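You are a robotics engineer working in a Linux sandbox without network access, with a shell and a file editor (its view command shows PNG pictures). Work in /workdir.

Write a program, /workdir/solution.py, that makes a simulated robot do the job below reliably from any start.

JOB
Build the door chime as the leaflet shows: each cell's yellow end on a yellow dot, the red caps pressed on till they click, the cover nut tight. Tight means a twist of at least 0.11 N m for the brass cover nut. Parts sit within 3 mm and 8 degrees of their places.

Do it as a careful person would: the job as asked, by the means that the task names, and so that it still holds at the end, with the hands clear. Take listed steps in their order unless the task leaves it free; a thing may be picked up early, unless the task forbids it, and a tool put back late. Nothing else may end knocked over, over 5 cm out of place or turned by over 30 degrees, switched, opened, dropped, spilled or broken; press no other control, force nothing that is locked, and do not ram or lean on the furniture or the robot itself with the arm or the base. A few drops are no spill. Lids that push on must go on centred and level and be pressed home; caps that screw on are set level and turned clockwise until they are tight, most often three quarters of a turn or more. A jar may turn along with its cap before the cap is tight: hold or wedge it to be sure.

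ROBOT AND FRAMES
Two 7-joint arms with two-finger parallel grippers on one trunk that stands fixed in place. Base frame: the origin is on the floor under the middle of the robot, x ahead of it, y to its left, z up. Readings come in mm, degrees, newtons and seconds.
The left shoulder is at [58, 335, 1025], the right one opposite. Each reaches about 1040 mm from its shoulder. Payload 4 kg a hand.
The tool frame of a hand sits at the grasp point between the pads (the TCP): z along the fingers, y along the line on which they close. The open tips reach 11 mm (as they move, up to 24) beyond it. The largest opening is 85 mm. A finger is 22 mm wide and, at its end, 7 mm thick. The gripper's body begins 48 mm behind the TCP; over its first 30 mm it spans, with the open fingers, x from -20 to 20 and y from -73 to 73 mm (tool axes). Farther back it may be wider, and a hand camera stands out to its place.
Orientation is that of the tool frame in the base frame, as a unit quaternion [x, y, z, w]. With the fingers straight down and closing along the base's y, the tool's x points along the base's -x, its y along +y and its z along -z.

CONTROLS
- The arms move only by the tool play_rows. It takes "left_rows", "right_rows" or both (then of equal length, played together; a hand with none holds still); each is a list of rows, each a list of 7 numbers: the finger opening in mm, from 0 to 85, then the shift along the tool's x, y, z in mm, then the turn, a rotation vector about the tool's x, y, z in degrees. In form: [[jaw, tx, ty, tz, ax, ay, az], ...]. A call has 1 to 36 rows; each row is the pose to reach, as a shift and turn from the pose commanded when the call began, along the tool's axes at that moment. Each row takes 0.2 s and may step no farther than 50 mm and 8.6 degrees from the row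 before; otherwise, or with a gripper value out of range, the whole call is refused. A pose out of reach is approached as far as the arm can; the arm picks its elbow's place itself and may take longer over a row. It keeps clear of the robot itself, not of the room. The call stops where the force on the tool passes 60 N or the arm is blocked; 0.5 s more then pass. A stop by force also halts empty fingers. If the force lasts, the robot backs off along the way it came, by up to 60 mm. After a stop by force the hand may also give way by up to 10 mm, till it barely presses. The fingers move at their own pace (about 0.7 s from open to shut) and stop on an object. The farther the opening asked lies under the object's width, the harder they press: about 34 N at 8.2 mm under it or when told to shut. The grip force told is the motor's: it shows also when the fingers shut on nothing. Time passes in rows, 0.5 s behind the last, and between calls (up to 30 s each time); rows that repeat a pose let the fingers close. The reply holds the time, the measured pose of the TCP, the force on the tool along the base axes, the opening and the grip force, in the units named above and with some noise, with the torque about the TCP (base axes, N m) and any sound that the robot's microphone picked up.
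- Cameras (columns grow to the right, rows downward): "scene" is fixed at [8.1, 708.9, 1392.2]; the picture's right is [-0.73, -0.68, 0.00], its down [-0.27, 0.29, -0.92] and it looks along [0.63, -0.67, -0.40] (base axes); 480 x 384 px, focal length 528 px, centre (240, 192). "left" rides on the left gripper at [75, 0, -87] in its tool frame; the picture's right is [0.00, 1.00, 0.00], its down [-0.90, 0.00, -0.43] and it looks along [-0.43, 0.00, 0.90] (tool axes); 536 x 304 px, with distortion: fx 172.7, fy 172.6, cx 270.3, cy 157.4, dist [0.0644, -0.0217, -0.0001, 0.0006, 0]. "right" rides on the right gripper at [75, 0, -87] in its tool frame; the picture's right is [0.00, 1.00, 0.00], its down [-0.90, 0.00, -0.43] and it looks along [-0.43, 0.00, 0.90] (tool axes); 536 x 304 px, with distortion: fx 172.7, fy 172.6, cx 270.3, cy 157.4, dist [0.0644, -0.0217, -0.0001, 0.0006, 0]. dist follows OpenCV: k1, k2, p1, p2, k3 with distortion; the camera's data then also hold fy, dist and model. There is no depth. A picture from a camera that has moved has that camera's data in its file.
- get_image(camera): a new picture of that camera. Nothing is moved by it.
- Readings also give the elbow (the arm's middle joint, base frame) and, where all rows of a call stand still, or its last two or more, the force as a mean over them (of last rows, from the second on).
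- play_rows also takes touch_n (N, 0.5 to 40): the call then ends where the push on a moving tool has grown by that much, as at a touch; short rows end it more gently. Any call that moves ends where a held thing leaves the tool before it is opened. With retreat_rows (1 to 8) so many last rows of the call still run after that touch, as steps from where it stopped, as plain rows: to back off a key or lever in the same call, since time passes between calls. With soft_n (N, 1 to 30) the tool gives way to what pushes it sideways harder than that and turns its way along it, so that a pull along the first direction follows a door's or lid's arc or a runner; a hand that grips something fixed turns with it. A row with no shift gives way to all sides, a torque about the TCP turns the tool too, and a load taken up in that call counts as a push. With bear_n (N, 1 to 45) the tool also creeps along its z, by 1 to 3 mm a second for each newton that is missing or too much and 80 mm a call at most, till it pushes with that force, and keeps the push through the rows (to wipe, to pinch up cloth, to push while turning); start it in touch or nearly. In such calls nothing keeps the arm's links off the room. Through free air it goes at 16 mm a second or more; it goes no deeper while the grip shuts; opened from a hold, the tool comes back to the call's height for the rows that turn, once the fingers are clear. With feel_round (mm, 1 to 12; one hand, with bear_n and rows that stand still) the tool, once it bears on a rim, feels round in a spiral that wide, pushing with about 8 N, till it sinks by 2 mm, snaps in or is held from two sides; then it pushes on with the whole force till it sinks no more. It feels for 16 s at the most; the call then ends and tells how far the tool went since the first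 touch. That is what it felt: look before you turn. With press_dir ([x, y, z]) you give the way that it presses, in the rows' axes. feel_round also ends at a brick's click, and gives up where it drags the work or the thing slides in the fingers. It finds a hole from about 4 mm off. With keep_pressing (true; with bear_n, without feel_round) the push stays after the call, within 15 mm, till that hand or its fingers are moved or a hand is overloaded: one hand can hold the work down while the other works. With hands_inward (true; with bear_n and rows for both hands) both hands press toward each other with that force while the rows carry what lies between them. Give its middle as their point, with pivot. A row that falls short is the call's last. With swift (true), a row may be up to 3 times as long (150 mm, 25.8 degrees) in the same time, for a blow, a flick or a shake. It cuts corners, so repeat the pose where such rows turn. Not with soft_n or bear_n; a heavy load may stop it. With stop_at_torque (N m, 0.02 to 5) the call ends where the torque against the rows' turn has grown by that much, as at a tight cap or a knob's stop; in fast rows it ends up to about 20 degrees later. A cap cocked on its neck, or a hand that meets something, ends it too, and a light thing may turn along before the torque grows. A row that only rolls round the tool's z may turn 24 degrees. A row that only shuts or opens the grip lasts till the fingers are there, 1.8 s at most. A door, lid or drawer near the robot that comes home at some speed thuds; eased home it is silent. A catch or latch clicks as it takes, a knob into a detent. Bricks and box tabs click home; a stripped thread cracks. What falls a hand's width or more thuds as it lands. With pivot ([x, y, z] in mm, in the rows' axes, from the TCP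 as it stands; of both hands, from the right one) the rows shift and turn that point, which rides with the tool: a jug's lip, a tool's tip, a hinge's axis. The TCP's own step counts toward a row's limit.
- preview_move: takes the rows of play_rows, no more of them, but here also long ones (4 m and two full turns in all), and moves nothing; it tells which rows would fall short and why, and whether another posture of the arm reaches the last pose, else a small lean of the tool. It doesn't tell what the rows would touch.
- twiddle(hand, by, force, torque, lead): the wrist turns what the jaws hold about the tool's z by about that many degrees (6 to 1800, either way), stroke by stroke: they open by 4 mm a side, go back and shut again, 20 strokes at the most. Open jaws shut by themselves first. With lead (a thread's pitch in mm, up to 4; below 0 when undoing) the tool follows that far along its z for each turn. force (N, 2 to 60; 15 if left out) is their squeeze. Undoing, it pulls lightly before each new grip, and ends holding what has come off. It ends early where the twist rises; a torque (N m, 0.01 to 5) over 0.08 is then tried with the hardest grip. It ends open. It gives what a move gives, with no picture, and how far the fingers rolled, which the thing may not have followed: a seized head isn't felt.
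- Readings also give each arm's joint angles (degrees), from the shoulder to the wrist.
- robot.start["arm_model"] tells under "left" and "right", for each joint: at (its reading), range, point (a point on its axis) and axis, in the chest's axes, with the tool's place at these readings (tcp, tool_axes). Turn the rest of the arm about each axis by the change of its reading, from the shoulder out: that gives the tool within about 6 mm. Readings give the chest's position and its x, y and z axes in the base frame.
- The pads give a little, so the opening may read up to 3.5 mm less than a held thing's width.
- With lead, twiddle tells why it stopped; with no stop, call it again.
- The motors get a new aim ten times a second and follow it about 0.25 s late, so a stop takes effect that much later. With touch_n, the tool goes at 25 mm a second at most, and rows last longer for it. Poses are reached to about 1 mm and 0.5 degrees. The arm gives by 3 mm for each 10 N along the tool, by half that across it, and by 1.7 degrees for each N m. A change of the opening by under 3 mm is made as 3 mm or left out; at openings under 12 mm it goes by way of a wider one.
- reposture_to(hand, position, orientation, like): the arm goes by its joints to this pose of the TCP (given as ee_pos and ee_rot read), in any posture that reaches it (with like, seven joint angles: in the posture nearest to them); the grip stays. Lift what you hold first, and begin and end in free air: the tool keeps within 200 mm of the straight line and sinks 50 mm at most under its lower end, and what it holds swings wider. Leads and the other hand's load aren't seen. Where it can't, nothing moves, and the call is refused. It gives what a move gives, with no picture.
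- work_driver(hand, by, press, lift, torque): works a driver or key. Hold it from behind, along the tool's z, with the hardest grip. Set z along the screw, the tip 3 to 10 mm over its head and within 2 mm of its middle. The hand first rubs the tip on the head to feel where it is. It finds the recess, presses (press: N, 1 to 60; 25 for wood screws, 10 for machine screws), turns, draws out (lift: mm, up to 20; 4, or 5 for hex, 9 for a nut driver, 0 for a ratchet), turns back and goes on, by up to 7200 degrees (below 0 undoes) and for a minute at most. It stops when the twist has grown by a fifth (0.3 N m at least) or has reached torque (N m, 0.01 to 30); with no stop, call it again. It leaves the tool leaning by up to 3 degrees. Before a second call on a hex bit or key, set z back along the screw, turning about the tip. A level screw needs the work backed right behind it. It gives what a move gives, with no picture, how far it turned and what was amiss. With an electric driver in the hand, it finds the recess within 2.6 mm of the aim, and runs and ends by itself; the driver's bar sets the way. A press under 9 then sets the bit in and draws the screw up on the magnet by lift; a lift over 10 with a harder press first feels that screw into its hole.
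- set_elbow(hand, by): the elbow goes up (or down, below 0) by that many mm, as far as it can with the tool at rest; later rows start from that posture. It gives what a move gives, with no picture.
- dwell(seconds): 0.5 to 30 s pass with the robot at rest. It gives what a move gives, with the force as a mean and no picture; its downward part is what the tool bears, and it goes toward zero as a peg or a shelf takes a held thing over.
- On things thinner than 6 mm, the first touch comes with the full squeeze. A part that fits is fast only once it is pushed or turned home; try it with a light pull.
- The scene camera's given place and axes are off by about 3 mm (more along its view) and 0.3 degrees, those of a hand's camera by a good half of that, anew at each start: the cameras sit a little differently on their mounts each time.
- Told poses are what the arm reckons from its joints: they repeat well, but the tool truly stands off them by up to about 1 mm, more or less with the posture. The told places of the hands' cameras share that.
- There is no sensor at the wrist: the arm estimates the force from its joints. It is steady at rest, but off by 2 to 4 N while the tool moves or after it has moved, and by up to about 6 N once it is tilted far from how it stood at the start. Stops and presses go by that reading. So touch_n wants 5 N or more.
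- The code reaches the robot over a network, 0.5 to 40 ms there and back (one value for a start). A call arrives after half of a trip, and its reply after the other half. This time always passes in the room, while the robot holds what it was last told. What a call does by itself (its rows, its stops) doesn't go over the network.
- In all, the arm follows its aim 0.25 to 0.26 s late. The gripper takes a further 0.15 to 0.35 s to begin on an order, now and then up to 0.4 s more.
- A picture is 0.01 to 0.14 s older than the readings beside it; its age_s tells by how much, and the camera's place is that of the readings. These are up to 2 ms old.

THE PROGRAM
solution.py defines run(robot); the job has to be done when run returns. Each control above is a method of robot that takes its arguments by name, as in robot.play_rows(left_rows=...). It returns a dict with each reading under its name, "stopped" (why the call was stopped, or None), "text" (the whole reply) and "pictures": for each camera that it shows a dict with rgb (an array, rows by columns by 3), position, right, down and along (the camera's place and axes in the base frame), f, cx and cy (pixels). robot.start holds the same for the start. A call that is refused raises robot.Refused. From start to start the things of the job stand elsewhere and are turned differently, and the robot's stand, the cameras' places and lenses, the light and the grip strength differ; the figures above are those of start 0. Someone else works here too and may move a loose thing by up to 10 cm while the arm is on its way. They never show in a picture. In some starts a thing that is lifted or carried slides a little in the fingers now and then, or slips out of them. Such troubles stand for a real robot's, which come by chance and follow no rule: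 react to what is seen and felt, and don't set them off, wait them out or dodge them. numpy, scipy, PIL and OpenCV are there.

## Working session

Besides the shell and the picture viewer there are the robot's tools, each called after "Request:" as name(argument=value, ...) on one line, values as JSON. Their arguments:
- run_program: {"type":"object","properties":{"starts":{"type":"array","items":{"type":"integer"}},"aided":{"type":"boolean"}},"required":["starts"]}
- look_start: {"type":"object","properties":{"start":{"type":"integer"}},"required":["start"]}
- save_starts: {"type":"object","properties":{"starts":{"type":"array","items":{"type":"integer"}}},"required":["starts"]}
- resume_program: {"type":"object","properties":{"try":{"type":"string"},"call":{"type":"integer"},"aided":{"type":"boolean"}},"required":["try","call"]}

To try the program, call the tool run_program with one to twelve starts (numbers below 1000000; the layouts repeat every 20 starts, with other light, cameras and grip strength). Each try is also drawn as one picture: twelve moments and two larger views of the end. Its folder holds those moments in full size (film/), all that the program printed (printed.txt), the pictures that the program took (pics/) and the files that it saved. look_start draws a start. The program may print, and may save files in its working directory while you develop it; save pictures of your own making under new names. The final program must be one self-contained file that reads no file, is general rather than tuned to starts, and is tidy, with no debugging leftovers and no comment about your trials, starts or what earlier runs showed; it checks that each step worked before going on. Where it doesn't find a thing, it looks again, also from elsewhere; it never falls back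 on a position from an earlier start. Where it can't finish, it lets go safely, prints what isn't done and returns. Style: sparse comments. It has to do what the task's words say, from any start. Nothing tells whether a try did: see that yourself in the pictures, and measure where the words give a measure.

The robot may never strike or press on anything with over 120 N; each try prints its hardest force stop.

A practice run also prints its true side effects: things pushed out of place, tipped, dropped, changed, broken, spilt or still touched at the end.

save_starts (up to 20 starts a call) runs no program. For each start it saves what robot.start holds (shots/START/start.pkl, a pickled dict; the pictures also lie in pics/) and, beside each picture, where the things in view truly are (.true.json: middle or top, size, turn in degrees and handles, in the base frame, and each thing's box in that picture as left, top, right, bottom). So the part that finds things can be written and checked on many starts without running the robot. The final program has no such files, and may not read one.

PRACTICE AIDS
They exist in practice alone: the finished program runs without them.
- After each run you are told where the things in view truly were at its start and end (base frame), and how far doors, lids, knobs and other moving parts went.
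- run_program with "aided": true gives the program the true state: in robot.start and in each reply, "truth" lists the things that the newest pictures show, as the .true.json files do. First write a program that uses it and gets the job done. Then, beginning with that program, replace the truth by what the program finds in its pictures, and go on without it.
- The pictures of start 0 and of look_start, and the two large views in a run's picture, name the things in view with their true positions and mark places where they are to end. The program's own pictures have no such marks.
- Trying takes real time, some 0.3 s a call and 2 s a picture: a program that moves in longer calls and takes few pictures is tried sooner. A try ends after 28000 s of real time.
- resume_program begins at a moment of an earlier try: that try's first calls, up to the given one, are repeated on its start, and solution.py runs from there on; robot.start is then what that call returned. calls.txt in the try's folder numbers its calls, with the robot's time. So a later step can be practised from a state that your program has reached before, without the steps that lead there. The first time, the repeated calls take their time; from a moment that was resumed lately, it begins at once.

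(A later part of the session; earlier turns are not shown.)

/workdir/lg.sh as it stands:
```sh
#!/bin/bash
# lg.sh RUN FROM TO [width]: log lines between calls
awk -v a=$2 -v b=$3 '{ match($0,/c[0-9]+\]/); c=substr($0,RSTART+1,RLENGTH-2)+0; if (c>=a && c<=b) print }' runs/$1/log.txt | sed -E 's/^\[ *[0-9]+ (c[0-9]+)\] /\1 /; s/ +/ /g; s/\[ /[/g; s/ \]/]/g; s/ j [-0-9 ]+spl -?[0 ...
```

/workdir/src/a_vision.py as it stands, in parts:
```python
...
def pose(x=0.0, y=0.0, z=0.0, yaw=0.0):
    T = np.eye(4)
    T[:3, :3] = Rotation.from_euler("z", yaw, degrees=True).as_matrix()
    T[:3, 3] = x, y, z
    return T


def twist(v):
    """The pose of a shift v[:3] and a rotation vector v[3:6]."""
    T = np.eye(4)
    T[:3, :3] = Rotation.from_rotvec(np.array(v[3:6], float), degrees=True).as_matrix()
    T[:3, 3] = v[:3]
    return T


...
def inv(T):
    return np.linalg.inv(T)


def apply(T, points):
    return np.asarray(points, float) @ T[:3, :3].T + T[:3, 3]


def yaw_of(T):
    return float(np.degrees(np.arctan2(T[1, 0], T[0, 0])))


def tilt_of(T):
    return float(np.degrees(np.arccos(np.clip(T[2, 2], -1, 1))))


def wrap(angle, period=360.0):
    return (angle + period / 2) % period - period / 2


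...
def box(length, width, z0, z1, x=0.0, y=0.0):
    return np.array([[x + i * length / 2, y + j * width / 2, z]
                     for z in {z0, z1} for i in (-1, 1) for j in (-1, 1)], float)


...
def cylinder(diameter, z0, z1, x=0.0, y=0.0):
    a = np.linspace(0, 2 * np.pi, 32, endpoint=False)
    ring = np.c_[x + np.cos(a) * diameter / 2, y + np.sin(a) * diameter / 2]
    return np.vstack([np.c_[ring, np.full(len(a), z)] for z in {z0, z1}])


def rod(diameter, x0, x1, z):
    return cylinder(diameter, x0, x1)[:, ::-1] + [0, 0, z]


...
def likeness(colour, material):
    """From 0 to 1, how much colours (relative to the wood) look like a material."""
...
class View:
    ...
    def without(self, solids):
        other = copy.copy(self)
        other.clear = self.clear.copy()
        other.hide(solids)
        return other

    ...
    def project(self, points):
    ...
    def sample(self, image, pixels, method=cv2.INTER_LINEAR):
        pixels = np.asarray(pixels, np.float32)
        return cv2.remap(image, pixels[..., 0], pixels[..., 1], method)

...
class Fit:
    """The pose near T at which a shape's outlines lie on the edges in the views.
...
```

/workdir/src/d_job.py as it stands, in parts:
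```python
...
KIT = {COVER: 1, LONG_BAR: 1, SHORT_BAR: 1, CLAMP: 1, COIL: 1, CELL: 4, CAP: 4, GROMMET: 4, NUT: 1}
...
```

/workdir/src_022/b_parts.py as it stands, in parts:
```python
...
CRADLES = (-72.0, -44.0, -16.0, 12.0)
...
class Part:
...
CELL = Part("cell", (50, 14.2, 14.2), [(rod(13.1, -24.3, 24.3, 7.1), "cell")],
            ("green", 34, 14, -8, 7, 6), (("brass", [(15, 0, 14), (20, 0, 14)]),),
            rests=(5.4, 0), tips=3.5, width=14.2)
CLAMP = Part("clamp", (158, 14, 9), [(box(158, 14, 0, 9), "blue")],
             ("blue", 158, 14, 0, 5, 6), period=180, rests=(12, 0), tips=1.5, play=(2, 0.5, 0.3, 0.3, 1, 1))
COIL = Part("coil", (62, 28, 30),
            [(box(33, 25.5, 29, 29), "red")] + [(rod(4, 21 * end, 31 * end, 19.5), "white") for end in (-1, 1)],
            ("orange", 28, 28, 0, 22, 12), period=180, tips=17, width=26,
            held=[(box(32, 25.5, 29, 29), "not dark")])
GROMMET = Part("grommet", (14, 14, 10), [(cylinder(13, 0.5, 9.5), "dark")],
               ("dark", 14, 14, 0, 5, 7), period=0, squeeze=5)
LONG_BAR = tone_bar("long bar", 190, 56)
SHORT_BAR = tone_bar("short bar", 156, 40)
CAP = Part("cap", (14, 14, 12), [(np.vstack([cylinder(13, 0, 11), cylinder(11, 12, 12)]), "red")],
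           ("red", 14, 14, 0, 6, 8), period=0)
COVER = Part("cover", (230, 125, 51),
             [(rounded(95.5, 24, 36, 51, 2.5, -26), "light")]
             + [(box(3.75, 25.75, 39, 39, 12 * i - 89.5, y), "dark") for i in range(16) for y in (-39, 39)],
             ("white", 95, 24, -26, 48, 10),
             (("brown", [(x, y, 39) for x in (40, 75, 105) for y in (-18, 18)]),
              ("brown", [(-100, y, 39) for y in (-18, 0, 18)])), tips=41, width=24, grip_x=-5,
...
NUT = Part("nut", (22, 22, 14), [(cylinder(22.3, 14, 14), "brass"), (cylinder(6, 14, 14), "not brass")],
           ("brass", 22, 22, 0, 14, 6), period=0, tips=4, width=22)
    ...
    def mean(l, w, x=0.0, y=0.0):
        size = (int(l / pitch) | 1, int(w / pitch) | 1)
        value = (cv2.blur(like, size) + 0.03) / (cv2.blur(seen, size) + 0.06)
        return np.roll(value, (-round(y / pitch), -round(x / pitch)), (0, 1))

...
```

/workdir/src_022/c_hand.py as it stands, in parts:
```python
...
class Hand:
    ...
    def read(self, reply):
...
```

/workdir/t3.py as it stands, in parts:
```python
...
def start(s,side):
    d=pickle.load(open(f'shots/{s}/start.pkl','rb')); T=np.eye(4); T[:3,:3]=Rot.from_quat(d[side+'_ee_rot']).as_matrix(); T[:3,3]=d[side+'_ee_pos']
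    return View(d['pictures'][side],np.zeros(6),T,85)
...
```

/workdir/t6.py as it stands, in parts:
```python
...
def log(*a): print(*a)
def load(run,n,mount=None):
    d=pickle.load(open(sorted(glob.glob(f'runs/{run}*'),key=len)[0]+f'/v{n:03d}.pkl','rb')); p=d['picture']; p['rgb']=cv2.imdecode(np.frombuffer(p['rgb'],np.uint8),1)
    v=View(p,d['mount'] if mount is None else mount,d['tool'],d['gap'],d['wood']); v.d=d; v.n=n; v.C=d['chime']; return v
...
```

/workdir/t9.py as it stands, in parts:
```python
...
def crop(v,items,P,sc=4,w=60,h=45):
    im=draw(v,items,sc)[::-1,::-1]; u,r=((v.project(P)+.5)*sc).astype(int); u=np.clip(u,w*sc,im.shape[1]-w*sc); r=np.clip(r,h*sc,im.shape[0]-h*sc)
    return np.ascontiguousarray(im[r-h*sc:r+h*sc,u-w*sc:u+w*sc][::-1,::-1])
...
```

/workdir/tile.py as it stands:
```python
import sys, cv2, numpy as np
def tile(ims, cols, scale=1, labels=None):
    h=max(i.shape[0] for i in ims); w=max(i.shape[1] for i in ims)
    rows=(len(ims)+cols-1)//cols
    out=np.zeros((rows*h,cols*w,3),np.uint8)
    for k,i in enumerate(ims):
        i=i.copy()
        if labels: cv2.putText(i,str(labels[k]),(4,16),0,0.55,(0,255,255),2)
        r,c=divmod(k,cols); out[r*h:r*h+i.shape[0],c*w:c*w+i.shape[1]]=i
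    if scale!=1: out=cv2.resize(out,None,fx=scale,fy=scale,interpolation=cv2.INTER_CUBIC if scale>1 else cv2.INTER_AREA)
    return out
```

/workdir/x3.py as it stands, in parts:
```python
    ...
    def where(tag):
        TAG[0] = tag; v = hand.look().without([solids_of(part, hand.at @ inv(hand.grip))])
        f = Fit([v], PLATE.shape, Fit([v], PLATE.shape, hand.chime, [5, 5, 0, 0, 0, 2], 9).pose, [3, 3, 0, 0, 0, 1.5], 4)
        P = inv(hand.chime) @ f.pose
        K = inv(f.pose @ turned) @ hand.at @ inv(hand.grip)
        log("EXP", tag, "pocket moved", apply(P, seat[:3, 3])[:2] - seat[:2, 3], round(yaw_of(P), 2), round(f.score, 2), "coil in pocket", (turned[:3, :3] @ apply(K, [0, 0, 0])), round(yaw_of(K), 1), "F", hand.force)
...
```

```bash
cd /workdir
cat > t24.py <<'EOF'
from t6 import *
import re
def drops():
  for s in (1,2,3,4,5,8,9,11):
    run=f'021_start{s}'
    L=re.findall(r'view (\d+) \w+ drop (.*)',open(f'runs/{run}/log.txt').read())
    for k in range(0,len(L),3):
      yield run,[int(n) for n,_ in L[k:k+3]],L[k][1].strip()
if __name__=='__main__':
  for run,ns,name in drops(): print(run[4:],ns[0],name,end='; ')
  v=load('021_start4',61); print(); print(v.d['truth'][:2] if isinstance(v.d['truth'],list) else v.d['truth'])
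EOF
python3 t24.py | cut -c1-2500
```

```text
start1 40 long bar; start1 44 short bar; start1 48 cap; start1 52 cap; start1 56 cap; start1 60 cap; start2 30 coil; start2 34 grommet; start2 38 grommet; start2 42 grommet; start2 46 grommet; start2 50 long bar; start2 54 short bar; start3 26 cell; start3 30 clamp; start3 34 coil; start3 38 grommet; start3 42 grommet; start3 46 grommet; start3 50 grommet; start4 41 long bar; start4 45 short bar; start4 49 cap; start4 53 cap; start4 57 cap; start4 61 cap; start5 22 cell; start5 26 cell; start5 30 cell; start5 34 clamp; start5 38 coil; start5 43 grommet; start5 47 grommet; start8 44 cap; start8 48 cap; start8 52 cap; start8 56 cap; start8 61 cover; start9 30 coil; start9 34 grommet; start9 38 grommet; start9 42 grommet; start9 46 grommet; start9 50 long bar; start9 54 short bar; start11 32 grommet; start11 36 grommet; start11 40 grommet; start11 44 grommet; start11 48 long bar; start11 52 short bar; 
[{'name': 'rubber grommet', 'centre': [431.0, -173.0, 924.0], 'size': [14.0, 14.0, 10.0], 'yaw': -134.0, 'tilt': 0, 'foot_top_z': [919.0, 929.0]}, {'name': 'green chime cell', 'centre': [476.0, -61.0, 923.0], 'size': [14.0, 14.0, 50.0], 'yaw': -90.0, 'tilt': 90, 'foot_top_z': [916.0, 931.0]}]
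```

```bash
cd /workdir && cat > loc.py <<'EOF'
BODY = {CELL:(rod(12,-24,24,7.1)[::4],('green','brass')), CLAMP:(box(156,12,1,8),('blue',)), COIL:(box(38,26,1,29),('orange','dark')),
  GROMMET:(cylinder(12,1,9)[::4],('dark',)), LONG_BAR:(box(188,18,.5,3.5),('brass',)), SHORT_BAR:(box(154,18,.5,3.5),('brass',)),
  CAP:(cylinder(12,1,11)[::4],('red',)), COVER:(box(226,121,2,37),('brown','dark')), NUT:(cylinder(20,1,13)[::4],('brass',))}

def whereabouts(views, part, centre, radius):
    """The pose, however tilted, in which the part best fills its colours in all views; and how well."""
    body, materials = BODY[part]
    middle = [0, 0, part.size[2] / 2]
    inside = np.vstack([(body - middle) * [k, 1, 1] for k in np.linspace(1, 0.1, 5 if part.period else 2)])
    length, width = np.ptp(body, axis=0)[:2] + 20
    around = np.vstack([box(k * length, width, 0, 0) for k in (0.3, 0.7)] + [box(length, 0.3 * width, 0, 0)])
    maps = []
    for view in views:
        like = np.max([likeness(view.colour, material) for material in materials], axis=0)
        maps.append([cv2.GaussianBlur(np.where(view.clear, like, hidden), (0, 0), 1) for hidden in (0.35, 0.1)])

    def filled(points, k=0):
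        return np.mean([view.sample(m[k], view.project(points)) for view, m in zip(views, maps)], axis=0)

    def score(x):
        total = 0
        for k, (points, roll) in enumerate(((inside, 1), (around, 0))):
            R = Rotation.from_euler("xyz", x[:, 3:] * [roll, 1, 1], degrees=True).as_matrix()
            total += (1, -0.7)[k] * filled(points @ R.transpose(0, 2, 1) + x[:, None, :3], k).mean(1)
        return total

    random = np.random.default_rng(0)
    steep = np.array([radius, radius, 35, 30 if part is COVER else 180, 35, 180])
    x = random.uniform(-1, 1, (400, 500, 6)) * steep + np.r_[centre + [0, 0, 37], 0, 0, 0]
    weight = filled(x[..., :3]).ravel()
    x = x.reshape(-1, 6)[np.argsort(-weight * random.uniform(0.7, 1, len(weight)))[:600]].repeat(8, 0)
    x[:, 3:] = random.uniform(-1, 1, (len(x), 3)) * steep[3:]
    turn = np.array([1, 1, 1, 60 / width, 100 / length, 100 / length]) 
    for noise in np.geomspace(2 + length / 20, 0.3, 24):
        x = x[np.argsort(-score(x))[:60]]
        x = np.vstack([x, x.repeat(15, 0) + noise * turn * random.normal(size=(900, 6)) * (random.random((900, 6)) < 0.6)])
        x[:, 2] = np.maximum(x[:, 2], centre[2] + 2)
    s = score(x); best = x[s.argmax()]
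    T = pose(*best[:3])
    T[:3, :3] = Rotation.from_euler("xyz", best[3:], degrees=True).as_matrix()
    return T @ pose(z=-middle[2]), s.max()
EOF
cat > t25.py <<'EOF'
from t24 import *
from t9 import crop
exec(open('loc.py').read())
NAME={'cell':'cell','clamp':'clamp','coil':'coil','grommet':'grommet','long bar':'long','short bar':'short','cap':'cap','cover':'chime cover','nut':'cover nut'}
def case(run,ns,name):
    V=[load(run,n) for n in ns]; part=next(p for p in KIT if p.name==name); C=V[0].C
    th={}
    for v in V:
        for t in v.d['truth']: th[(t['name'],tuple(np.round(np.array(t['centre'])/8)))]=t
    return V,part,C,list(th.values())
if __name__=='__main__':
  for run,ns,name in drops():
    if len(sys.argv)>1 and name not in sys.argv[1:]: continue
    V,part,C,th=case(run,ns,name)
    mine=[t for t in th if NAME[name] in t['name'] and ('clamp' not in t['name'] or name=='clamp')]
    c=np.r_[V[0].tool[:2,3],C[2,3]]; t0=time.time()
    T,s=whereabouts(V,part,c,150); m=apply(T,[0,0,part.size[2]/2])
    t=min(mine,key=lambda t:np.linalg.norm(m-t['centre'])) if mine else None
    print(run[9:],ns[0],name,round(float(s),2),'err',m-t['centre'] if t else None,'tilt',round(tilt_of(T)),t and t['tilt'],'yaw',round(wrap(yaw_of(T)-t['yaw'],180)) if t else '',apply(inv(C),m).round(),round(time.time()-t0,1))
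EOF
python3 t25.py
```

```text
1 40 long bar 0.73 err [ 0.36 -6.45  1.42] tilt 82 12 yaw 0 [34.  2. 57.] 0.4
1 44 short bar 0.71 err [63.43 20.31  7.24] tilt 69 90 yaw -3 [ 0. 26. 25.] 0.4
1 48 cap 0.7 err [-0.17  1.62 -0.97] tilt 159 0 yaw -14 [-49. -89.   5.] 0.3
1 52 cap 0.8 err [-0.03 -0.42 -0.75] tilt 8 0 yaw -22 [ 4. 45. 13.] 0.3
1 56 cap 0.79 err [-1.09  0.81 -1.29] tilt 10 0 yaw 79 [ 3. 46. 13.] 0.3
1 60 cap 0.65 err [-1.27  1.63  0.31] tilt 31 87 yaw 56 [-331.   15.    8.] 0.3
2 30 coil 0.69 err [ 1.28 -4.54 -2.5 ] tilt 29 86 yaw -59 [81. 77. 17.] 0.3
2 34 grommet 0.67 err [-0.12 -1.34 -2.04] tilt 73 0 yaw -61 [ 42. -22.  11.] 0.3
2 38 grommet 0.77 err [ 0.52 -1.31 -2.35] tilt 89 0 yaw 39 [ 3. 46. 11.] 0.3
2 42 grommet 0.79 err [ 0.73 -1.4  -2.55] tilt 88 0 yaw -57 [ 3. 46. 11.] 0.3
2 46 grommet 0.85 err [-0.6   0.32 -2.29] tilt 91 0 yaw 85 [-20.  38.  11.] 0.3
2 50 long bar 0.92 err [ 0.18 -6.25 -2.41] tilt 113 2 yaw -1 [130.  24.  15.] 0.4
2 54 short bar 0.85 err [ 27.59 -76.07 -37.3 ] tilt 79 15 yaw 3 [110.  26.  19.] 0.3
3 26 cell 0.91 err [ 0.67 -1.05 -1.78] tilt 79 90 yaw 89 [-16.  -2.  16.] 0.5
3 30 clamp 0.91 err [-1.28 -1.94 -2.49] tilt 95 33 yaw 0 [ 72. -28.  18.] 0.3
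3 34 coil 0.61 err [ 0.91 -1.97 -4.92] tilt 32 26 yaw -68 [15. 45. 25.] 0.3
3 38 grommet 0.81 err [ 0.42 -0.76 -1.49] tilt 81 90 yaw 21 [-31.  -5.  16.] 0.3
3 42 grommet 0.8 err [-0.18 -0.35 -1.41] tilt 102 90 yaw 15 [-31.  -6.  16.] 0.3
3 46 grommet 0.86 err [ 0.16 -0.22  0.14] tilt 91 0 yaw 52 [-27.  33.  13.] 0.3
3 50 grommet 0.87 err [-0.28 -0.85  0.02] tilt 86 0 yaw 31 [-26.  32.  13.] 0.3
4 41 long bar 0.62 err [ -0.6  -17.49   4.23] tilt 88 9 yaw 2 [13. -1. 56.] 0.3
4 45 short bar 0.93 err [ 0.51 -7.36 -1.25] tilt 125 9 yaw 2 [183. -56.  13.] 0.3
4 49 cap 0.79 err [ 118.84 -285.33    5.91] tilt 14 0 yaw 80 [ 1. 46. 12.] 0.3
4 53 cap 0.8 err [ 0.2  -1.6   0.85] tilt 19 0 yaw -86 [52. 24. 15.] 0.3
4 57 cap 0.92 err [ 3.68 -7.2   1.62] tilt 89 0 yaw 51 [-6. 42. 17.] 0.3
4 61 cap 0.92 err [8.56 2.41 0.22] tilt 23 87 yaw -7 [-4. 40. 16.] 0.3
5 22 cell 0.87 err [ 0.52  1.   -2.76] tilt 72 90 yaw 90 [-71.  -1.  16.] 0.5
5 26 cell 0.86 err [-0.11  2.17 -3.9 ] tilt 36 90 yaw 81 [-169.   53.    8.] 0.5
5 30 cell 0.84 err [ 0.44  1.37 -2.66] tilt 152 90 yaw -89 [-72.  -1.  16.] 0.5
5 34 clamp 0.87 err [ 0.14 -3.9   1.55] tilt 108 0 yaw 0 [233. -63.  18.] 0.3
5 38 coil 0.5 err [ 5.86 -5.76 -8.85] tilt 6 26 yaw 2 [ 6. 50. 21.] 0.3
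5 43 grommet 0.67 err [-1.54 -0.67 -0.73] tilt 106 0 yaw 78 [-147.  -81.    4.] 0.3
5 47 grommet 0.73 err [-0.6  -0.82 -1.53] tilt 98 90 yaw -1 [-89. -40.  13.] 0.3
8 44 cap 0.72 err None tilt 14 None yaw  [32. 86. 10.] 0.3
8 48 cap 0.6 err None tilt 133 None yaw  [-226.   16.   11.] 0.3
8 52 cap 0.74 err None tilt 154 None yaw  [-221.   -7.    7.] 0.3
8 56 cap 0.77 err None tilt 169 None yaw  [32. 87.  8.] 0.3
8 61 cover 0.53 err None tilt 26 None yaw  [240. 127.  37.] 0.3
9 30 coil 0.58 err [-2.97 -9.57 -6.41] tilt 141 90 yaw -89 [158.  33.   8.] 0.3
9 34 grommet 0.76 err [-1.09 -0.29 -2.47] tilt 122 0 yaw -20 [-40. -90.   3.] 0.3
9 38 grommet 0.89 err [ 0.8  -1.07 -1.45] tilt 78 102 yaw 19 [-31. -32.  15.] 0.3
9 42 grommet 0.88 err [ 0.2  -0.37 -1.19] tilt 108 102 yaw -59 [-32. -32.  15.] 0.3
9 46 grommet 0.87 err [ 0.21 -0.46 -0.75] tilt 71 102 yaw -2 [-32. -32.  16.] 0.3
9 50 long bar 0.76 err [-0.77 -1.37 -6.04] tilt 119 141 yaw 0 [24. 30. 17.] 0.3
9 54 short bar 0.91 err [-0.03 -3.83 -4.04] tilt 84 158 yaw -2 [ 84. -13.  14.] 0.3
11 32 grommet 0.76 err [-0.79  1.65 -2.21] tilt 134 0 yaw 84 [-201.  -78.    4.] 0.3
11 36 grommet 0.69 err [-0.63  0.78 -3.14] tilt 91 90 yaw -87 [-147.   -1.    4.] 0.3
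11 40 grommet 0.81 err [ 0.03  2.68 -1.37] tilt 117 90 yaw -5 [-147.   -1.    5.] 0.3
11 44 grommet 0.89 err [-0.76  0.92 -0.49] tilt 94 0 yaw -70 [ 5. 39. 13.] 0.3
11 48 long bar 0.73 err [  2.59   0.01 -10.02] tilt 68 3 yaw -4 [-1.  5. 33.] 0.3
11 52 short bar 0.67 err [  7.17   0.99 -14.56] tilt 90 9 yaw -4 [-3.  8. 39.] 0.3
```

```bash
cd /workdir && cat > loc.py <<'EOF'
BODY = {CELL:(rod(12.5,-24,24,7.1)[::4],('green','brass')), CLAMP:(box(157,13,.5,8.5),('blue',)), COIL:(box(39,27,.5,29.5),('orange','dark')),
  GROMMET:(cylinder(12.5,.5,9.5)[::4],('dark',)), LONG_BAR:(box(189,19,.5,3.5),('brass',)), SHORT_BAR:(box(155,19,.5,3.5),('brass',)),
  CAP:(cylinder(12.5,.5,11.5)[::4],('red',)), COVER:(box(226,121,2,37),('brown','dark')), NUT:(cylinder(21,.5,13.5)[::4],('brass',))}

def whereabouts(views, part, centre, radius):
    """The pose, however tilted, in which the part covers most of its colours in all views."""
    body, materials = BODY[part]
    size, middle = np.ptp(body, axis=0), (body.min(0) + body.max(0)) / 2
    inside = np.vstack([(body - middle) * [k, j, j] for k, j in ((1, 1), (.9,.4), (.75, .9), (.6,.4),(.45, .9), (.3,.4), (.15, .9))])
    faces = size.prod() / size if len(body) == 8 else np.zeros(3)
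    around = cylinder(size[0] + 18, 0, 0)[::4]
    maps = []
    for view in views:
        like = np.max([likeness(view.colour, material) for material in materials], axis=0)
        maps.append(cv2.GaussianBlur(np.where(view.clear, like - 0.4, -0.05), (0, 0), 0.8))

    def filled(points):
        return np.array([view.sample(m, view.project(points)) for view, m in zip(views, maps)])

    def score(x):
        R = Rotation.from_euler("xyz", x[:, 3:], degrees=True).as_matrix()
        value = filled(inside @ R.transpose(0, 2, 1) + x[:, None, :3]).mean(2)
        if faces.any():
            rays = np.array([view.eye - x[:, :3] for view in views])
            value *= np.abs(np.einsum("vni,nij->vnj", rays, R)) @ faces / np.linalg.norm(rays, axis=2) / faces.max()
        if not part.period:
            value -= 0.5 * (filled(around + x[:, None, :3]).mean(2) + 0.4)
        return value.mean(0)

    random = np.random.default_rng(0)
    steep = np.array([radius, radius, 35, 30 if part is COVER else 180, 35, 180])
    x = random.uniform(-1, 1, (600, 500, 6)) * steep + np.r_[centre + [0, 0, 37], 0, 0, 0]
    weight = filled(x[..., :3]).mean(0).ravel()
    x = x.reshape(-1, 6)[np.argsort(-weight * random.uniform(0.5, 1, len(weight)))[:1000]].repeat(8, 0)
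    x[:, 3:] = random.uniform(-1, 1, (len(x), 3)) * steep[3:]
    turn = np.r_[1, 1, 1, 100 / size[[1, 0, 0]]]
    for noise in np.geomspace(2 + size[0] / 15, 0.3, 30):
        x = x[np.argsort(-score(x))[:80]]
        x = np.vstack([x, x.repeat(12, 0) + noise * turn * random.normal(size=(960, 6)) * (random.random((960, 6)) < 0.5)])
        x[:, 2] = np.maximum(x[:, 2], centre[2] + size.min() / 2)
    s = score(x); best = x[s.argmax()]
    T = pose(*best[:3])
    T[:3, :3] = Rotation.from_euler("xyz", best[3:], degrees=True).as_matrix()
    return T @ pose(*-middle), s.max()

def settle(views, part, T):
    mid = pose(z=part.size[2] / 2)
    at = pose(*(T @ mid)[:3, 3], yaw_of(T))
    shape = part.shape
    if part in (LONG_BAR, SHORT_BAR): shape = [(box(part.size[0], 20, 0, 4), 'brass')]
    if part is NUT: shape = [(cylinder(22, 0, 14), 'brass')]
    if not part.period:
        tries = [at] + [at @ pose(yaw=y) @ twist([0, 0, 0, 90, 0, 0]) for y in range(0, 180, 30)]
    elif part is COIL:
        tries = [T @ mid @ twist([0, 0, 0, r, 0, 0]) for r in range(0, 360, 90)]
    else: tries = [T @ mid]
    centred = [(s - mid[:3, 3], t) for s, t in shape]
    fits = [Fit(views, centred, P, [3, 3, 3] + ([3, 3, 0] if k == 0 else [3, 10, 0]) if not part.period else [3, 3, 3, 10, 5, 5], 4) for k, P in enumerate(tries)]
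    return fits, mid
EOF
cat > t25.py <<'EOF'
from t24 import *
from t9 import crop
exec(open('loc.py').read())
NAME={'cell':'chime cell','clamp':'clamp','coil':'coil','grommet':'grommet','long bar':'long','short bar':'short','cap':'cap','cover':'chime cover','nut':'cover nut'}
def cases():
  last=None
  for run,ns,name in drops():
    if run!=last: old=[]; last=run
    V=[load(run,n) for n in ns]; part=next(p for p in KIT if p.name==name); C=V[0].C
    th={}
    for v in V:
        for t in v.d['truth']: th[(t['name'],tuple(t['centre']))]=t
    th=list(th.values())
    mine=[t for t in th if NAME[name] in t['name']]
    seats=[apply(C,[x,0,18]) for x in CRADLES] if part is CELL else []
    new=[t for t in mine if all(np.linalg.norm(np.subtract(t['centre'],o))>3 for o in old+seats)]
    if not new: continue
    t=min(new,key=lambda t:np.hypot(*(V[0].tool[:2,3]-t['centre'][:2])))
    if not part.period: old.append(t['centre'])
    others=[o for o in th if np.linalg.norm(np.subtract(o['centre'],t['centre']))>3 and (o in mine or 'bar' in name and 'tone' in o['name'] and o['tilt']%180<20 or name=='grommet' and 'coil' in o['name'])]
    sol=[apply(pose(*o['centre'],o['yaw']),box(*( [52,16] if 'cell' in o['name'] else np.add(o['size'][:2],3)),-o['size'][0 if 'cell' in o['name'] else 2]/2-1,o['size'][0 if 'cell' in o['name'] else 2]/2+1)) for o in others]
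    sol.append(apply(C@pose(0,115)@twist([0,0,0,-23,0,0]),box(700,0,0,300)))
    yield run,ns,part,C,t,[v.without(sol) for v in V]
if __name__=='__main__':
  ims=[];lab=[]
  for run,ns,part,C,t,V in cases():
    if len(sys.argv)>1 and part.name not in sys.argv[1:]: continue
    c=np.r_[V[0].tool[:2,3],C[2,3]]; t0=time.time()
    T,s=whereabouts(V,part,c,150); m=apply(T,[0,0,part.size[2]/2])
    fits,mid=settle(V,part,T); f=max(fits,key=lambda f:f.score)
    print(run[9:],ns[0],part.name,round(float(s),2),(m-t['centre']).round(),'tilt',round(tilt_of(T)),'| fit',(f.pose[:3,3]-t['centre']).round(1),round(tilt_of(f.pose)),'true',t['tilt'],[round(g.score,2) for g in (fits if len(fits)<7 else [fits[0],max(fits[1:],key=lambda f:f.score)])],round(f.swell,1),apply(inv(C),t['centre']).round())
EOF
python3 t25.py | sed 's/  */ /g; s/\[ /[/g'
```

```text
1 40 long bar 0.29 [1. 7. -3.] tilt 161 | fit [0.9 1.2 -1.1] 165 true 12 [0.53] -0.2 [27. 2. 56.]
1 44 short bar 0.23 [63. 15. 7.] tilt 49 | fit [64.6 16.2 8.2] 57 true 90 [0.46] 0.1 [20. -37. 18.]
1 48 cap 0.28 [-0. 1. 1.] tilt 154 | fit [0.7 1. -0.2] 1 true 0 [0.67, 0.56] -0.0 [-48. -88. 6.]
1 52 cap 0.26 [1. -0. 0.] tilt 19 | fit [0.6 -0.2 -0.9] 2 true 0 [0.74, 0.66] -0.2 [4. 45. 14.]
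1 56 cap 0.23 [85. -108. 0.] tilt 29 | fit [83.6 -108.5 0.7] 91 true 87 [0.76, 0.76] -0.1 [-129. 5. 8.]
1 60 cap 0.14 [-1. 1. 2.] tilt 140 | fit [-0.4 0.7 -0.7] 91 true 87 [0.68, 0.87] -0.0 [-329. 17. 8.]
2 30 coil 0.51 [-231. 27. -6.] tilt 5 | fit [-230.4 29.4 -7.4] 177 true 86 [0.03, 0.0, 0.04, 0.03] 0.0 [76. 76. 19.]
2 34 grommet 0.26 [1. -2. -3.] tilt 71 | fit [0.3 -1.1 -1.4] 0 true 0 [0.87, 0.69] -0.0 [40. -21. 13.]
2 38 grommet 0.24 [1. -2. -3.] tilt 101 | fit [0.5 -1.4 -1.2] 0 true 0 [1.0, 0.81] -0.2 [1. 46. 13.]
2 42 grommet 0.25 [2. -1. -3.] tilt 81 | fit [1.4 -1.2 -1.7] 88 true 90 [0.66, 1.0] 0.0 [-97. 46. 14.]
2 46 grommet 0.27 [-0. 1. -2.] tilt 100 | fit [0.2 0.9 -1.7] 1 true 0 [0.86, 0.69] -0.1 [-19. 39. 13.]
2 50 long bar 0.39 [0. -6. -1.] tilt 172 | fit [-0. -1. 0.7] 166 true 2 [0.66] 0.0 [123. 23. 17.]
2 54 short bar 0.16 [7. 1. -14.] tilt 53 | fit [6.8 1.9 -13.9] 41 true 15 [0.29] 0.0 [34. -1. 56.]
3 26 cell 0.36 [5. -5. -6.] tilt 66 | fit [5.9 -2.8 -6.7] 62 true 80 [0.62] -0.1 [-135. -26. 12.]
3 30 clamp 0.47 [-1. -1. -3.] tilt 33 | fit [-0.9 -0.4 -0.8] 27 true 33 [0.82] -0.4 [70. -26. 20.]
3 34 coil 0.58 [-193. -5. -17.] tilt 26 | fit [-191.1 -3.5 -18. ] 106 true 26 [0.04, 0.06, 0.1, 0.11] -0.0 [13. 44. 30.]
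3 38 grommet 0.26 [1. -1. 0.] tilt 102 | fit [-0.7 -0.9 0.7] 89 true 90 [0.52, 0.7] 0.0 [-31. -6. 17.]
3 42 grommet 0.22 [0. -1. -2.] tilt 74 | fit [-0. -0.5 -0.5] 91 true 90 [0.6, 1.0] 0.3 [-55. 84. 6.]
3 46 grommet 0.24 [-0. 2. -2.] tilt 148 | fit [0.4 -0.7 -0.7] 0 true 0 [0.79, 0.61] 0.1 [-27. 33. 13.]
3 50 grommet 0.26 [1. -1. -2.] tilt 120 | fit [1.6 -0.8 -1.3] 0 true 0 [1.0, 0.86] 0.1 [-108. 29. 13.]
4 41 long bar 0.24 [10. -6. -18.] tilt 129 | fit [9.7 -6.1 -19.3] 126 true 9 [0.28] 0.1 [-5. -0. 52.]
4 45 short bar 0.33 [1. -4. -1.] tilt 165 | fit [0.6 -1.2 1.1] 164 true 9 [0.68] -0.1 [176. -57. 14.]
4 49 cap 0.27 [119. -285. 7.] tilt 18 | fit [118.6 -284.6 7.3] 1 true 0 [0.95, 0.73] -0.2 [-285. -70. 6.]
4 53 cap 0.27 [22. 50. -1.] tilt 16 | fit [21.5 50.3 -0.5] 1 true 0 [0.93, 0.73] -0.2 [51. 24. 14.]
4 57 cap 0.24 [3. -7. 3.] tilt 95 | fit [1. 0.1 -0.9] 1 true 0 [0.76, 0.63] -0.2 [-14. 39. 15.]
4 61 cap 0.19 [15. -2. -4.] tilt 160 | fit [15.3 -1.2 -2.4] 90 true 87 [0.62, 0.66] -0.1 [-2. 32. 16.]
5 22 cell 0.36 [5. -9. -1.] tilt 67 | fit [6. -8. -2.1] 67 true 90 [0.42] -0.1 [-150. 17. 7.]
5 26 cell 0.34 [3. 4. -9.] tilt 66 | fit [0.1 3. -4.7] 60 true 90 [0.6] 0.2 [-84. 37. 15.]
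5 30 cell 0.34 [6. 1. -8.] tilt 55 | fit [3.7 -0.6 -6.5] 50 true 90 [0.49] 0.2 [-113. 8. 15.]
5 34 clamp 0.42 [-1. -6. -1.] tilt 145 | fit [-0.3 0. 4.2] 149 true 0 [0.89] -0.8 [229. -63. 16.]
5 38 coil 0.56 [-191. -23. -17.] tilt 79 | fit [-185.8 -21.4 -21.5] 152 true 26 [0.02, 0.12, 0.07, 0.01] 0.1 [-0. 45. 30.]
5 43 grommet 0.12 [-146. -62. 35.] tilt 38 | fit [-145.6 -61.3 34.1] 90 true 90 [0.08, 0.11] -0.0 [-21. 36. 14.]
5 47 grommet 0.43 [-0. -1. -1.] tilt 83 | fit [-0.5 -0.8 0.3] 88 true 90 [0.68, 1.0] -0.1 [-90. -39. 14.]
9 30 coil 0.54 [-179. 118. -1.] tilt 79 | fit [-174.9 118.3 -2.6] 95 true 90 [0.1, 0.13, 0.15, 0.03] 0.1 [149. 36. 14.]
9 34 grommet 0.13 [-130. -106. 0.] tilt 49 | fit [-128.6 -106.1 -0.8] 0 true 90 [0.17, 0.14] 0.0 [-92. 10. 14.]
9 38 grommet 0.28 [1. -2. -2.] tilt 19 | fit [-0.7 -0.3 -3. ] 0 true 102 [0.65, 0.6] 0.1 [-32. -32. 16.]
9 42 grommet 0.27 [-0. -1. -1.] tilt 93 | fit [-0.4 -1.2 -1.6] 0 true 0 [0.79, 0.66] 0.2 [-17. 39. 13.]
9 46 grommet 0.23 [0. -1. -4.] tilt 94 | fit [0.2 -0.4 -1.7] 1 true 180 [0.88, 0.61] 0.2 [-33. 33. 13.]
9 50 long bar 0.25 [-1. 1. -8.] tilt 43 | fit [0.3 -1.9 -2.7] 45 true 141 [0.49] 0.2 [23. 30. 23.]
9 54 short bar 0.37 [0. -4. -4.] tilt 17 | fit [0.2 -1.8 -0.6] 29 true 158 [0.68] -0.1 [80. -13. 18.]
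11 32 grommet 0.4 [-0. 1. -1.] tilt 83 | fit [-0.4 0.3 -0.5] 89 true 90 [0.69, 0.97] -0.2 [-146. -0. 7.]
11 36 grommet 0.29 [37. -226. 10.] tilt 88 | fit [37.8 -223.8 11.6] 90 true 90 [0.33, 0.34] 0.1 [-228. -15. 7.]
11 40 grommet 0.16 [3. -112. 7.] tilt 113 | fit [4.2 -111. 2.7] 89 true 0 [0.45, 0.51] 0.2 [-115. 15. 13.]
11 44 grommet 0.28 [-0. 1. -1.] tilt 90 | fit [-0.2 1.1 -0.2] 0 true 0 [0.82, 0.73] 0.1 [6. 39. 13.]
11 48 long bar 0.25 [6. 0. -14.] tilt 53 | fit [6.8 -1.6 -15.9] 55 true 3 [0.3] -0.0 [-1. 3. 43.]
11 52 short bar 0.01 [1. -4. -14.] tilt 65 | fit [-3.2 -1.4 -9.9] 65 true 9 [0.57] 0.0 [-2. 1. 54.]
```

```bash
cd /workdir && cat > t26.py <<'EOF'
from t25 import *
want={('11',48),('4',41),('5',22),('3',34)}
ims=[]
for run,ns,part,C,t,V in cases():
    if (run[9:],ns[0]) not in want: continue
    for v in V:
        like=np.max([likeness(v.colour,m) for m in BODY[part][1]],axis=0)
        a=v.rgb[...,::-1].copy(); b=np.dstack([like*255]*3); b[v.clear==0]=(80,0,0)
        u,r=v.project(np.array(t['centre'])).astype(int); u=np.clip(u,125,536-125); r=np.clip(r,100,204)
        ims+=[np.ascontiguousarray(x[r-100:r+100,u-125:u+125][::-1,::-1]).astype(np.uint8) for x in (a,b)]
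cv2.imwrite('mine/o.png',tile(ims,6,1))
EOF
python3 t26.py
```

```text
(no output)
```

View /workdir/mine/o.png

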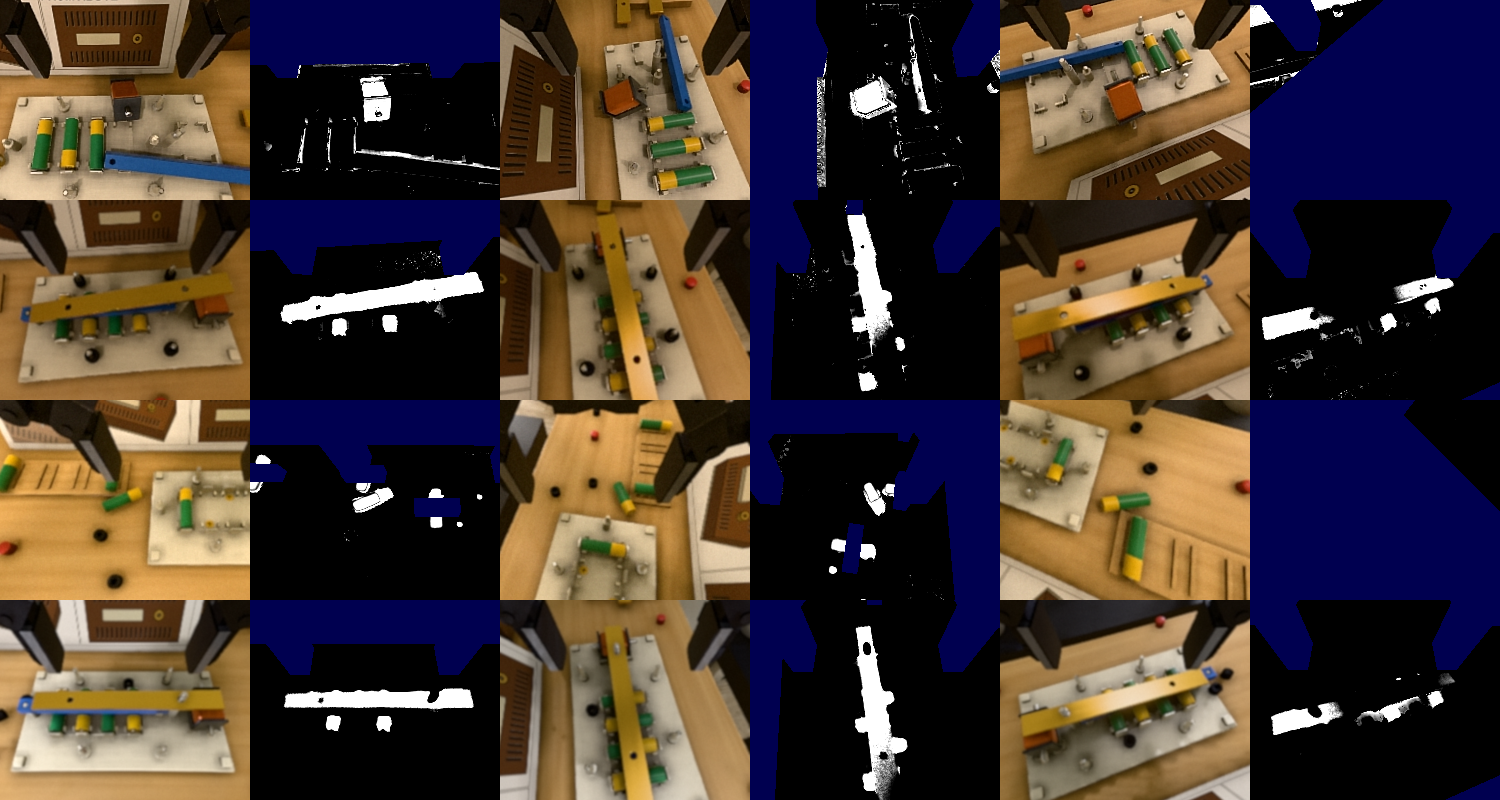

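```bash
cd /workdir && cat > t26.py <<'EOF'
from t25 import *
ims=[]
for run,ns,name,key in [('021_start2',[30,31,32],'coil','coil'),('021_start9',[30,31,32],'coil','coil'),('021_start3',[34,35,36],'coil','coil'),('021_start1',[60,61,62],'cap',(-329,17)),('021_start8',[56,57,58],'cap',(32,86)),('021_start1',[56,57,58],'cap',(-129,5))]:
    for n in ns:
        v=load(run,n)
        if key=='coil': P=np.array(next(t for t in load(run,ns[0]).d['truth']+v.d['truth'] if 'coil' in t['name'])['centre']); w=40; sc=3
        else: P=apply(v.C,[*key,7]); w=15; sc=8
        ims.append(crop(v,[],P,sc=sc,w=w,h=w))
cv2.imwrite('mine/o.png',tile(ims,6,1))
st=pickle.load(open(glob.glob('shots/*/start.pkl')[0],'rb'))
print([(j['range']) for j in st['arm_model']['right']['joints']] if 'joints' in st['arm_model']['right'] else st['arm_model']['right'])
EOF
python3 t26.py | cut -c1-900
```

```text
{'at': [-56.79, 21.24, -96.44, 84.02, 21.31, 97.88, 142.94], 'range': [[-175.0, 175.0], [-126.0, 126.0], [-175.0, 175.0], [2.0, 145.0], [-175.0, 175.0], [-117.0, 117.0], [-175.0, 175.0]], 'point': [[60.0, -330.0, -128.4], [55.5, -332.9, 0.0], [91.9, -400.2, 196.1], [129.8, -459.4, 394.5], [290.8, -330.5, 425.4], [374.4, -267.1, 440.0], [374.3, -267.0, 272.5]], 'axis': [[0.0, 0.0, 1.0], [0.8367, 0.5477, 0.0], [-0.1984, 0.3031, -0.9321], [-0.6012, 0.7135, 0.36], [-0.7906, -0.5968, -0.1375], [-0.6025, 0.7981, 0.0], [-0.0003, -0.0002, 1.0]], 'slides': [False, False, False, False, False, False, False], 'tcp': [374.4, -266.9, 130.5], 'tool_axes': [[-1.0, 0.0003, -0.0003], [0.0003, 1.0, 0.0002], [0.0003, 0.0002, -1.0]]}
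```

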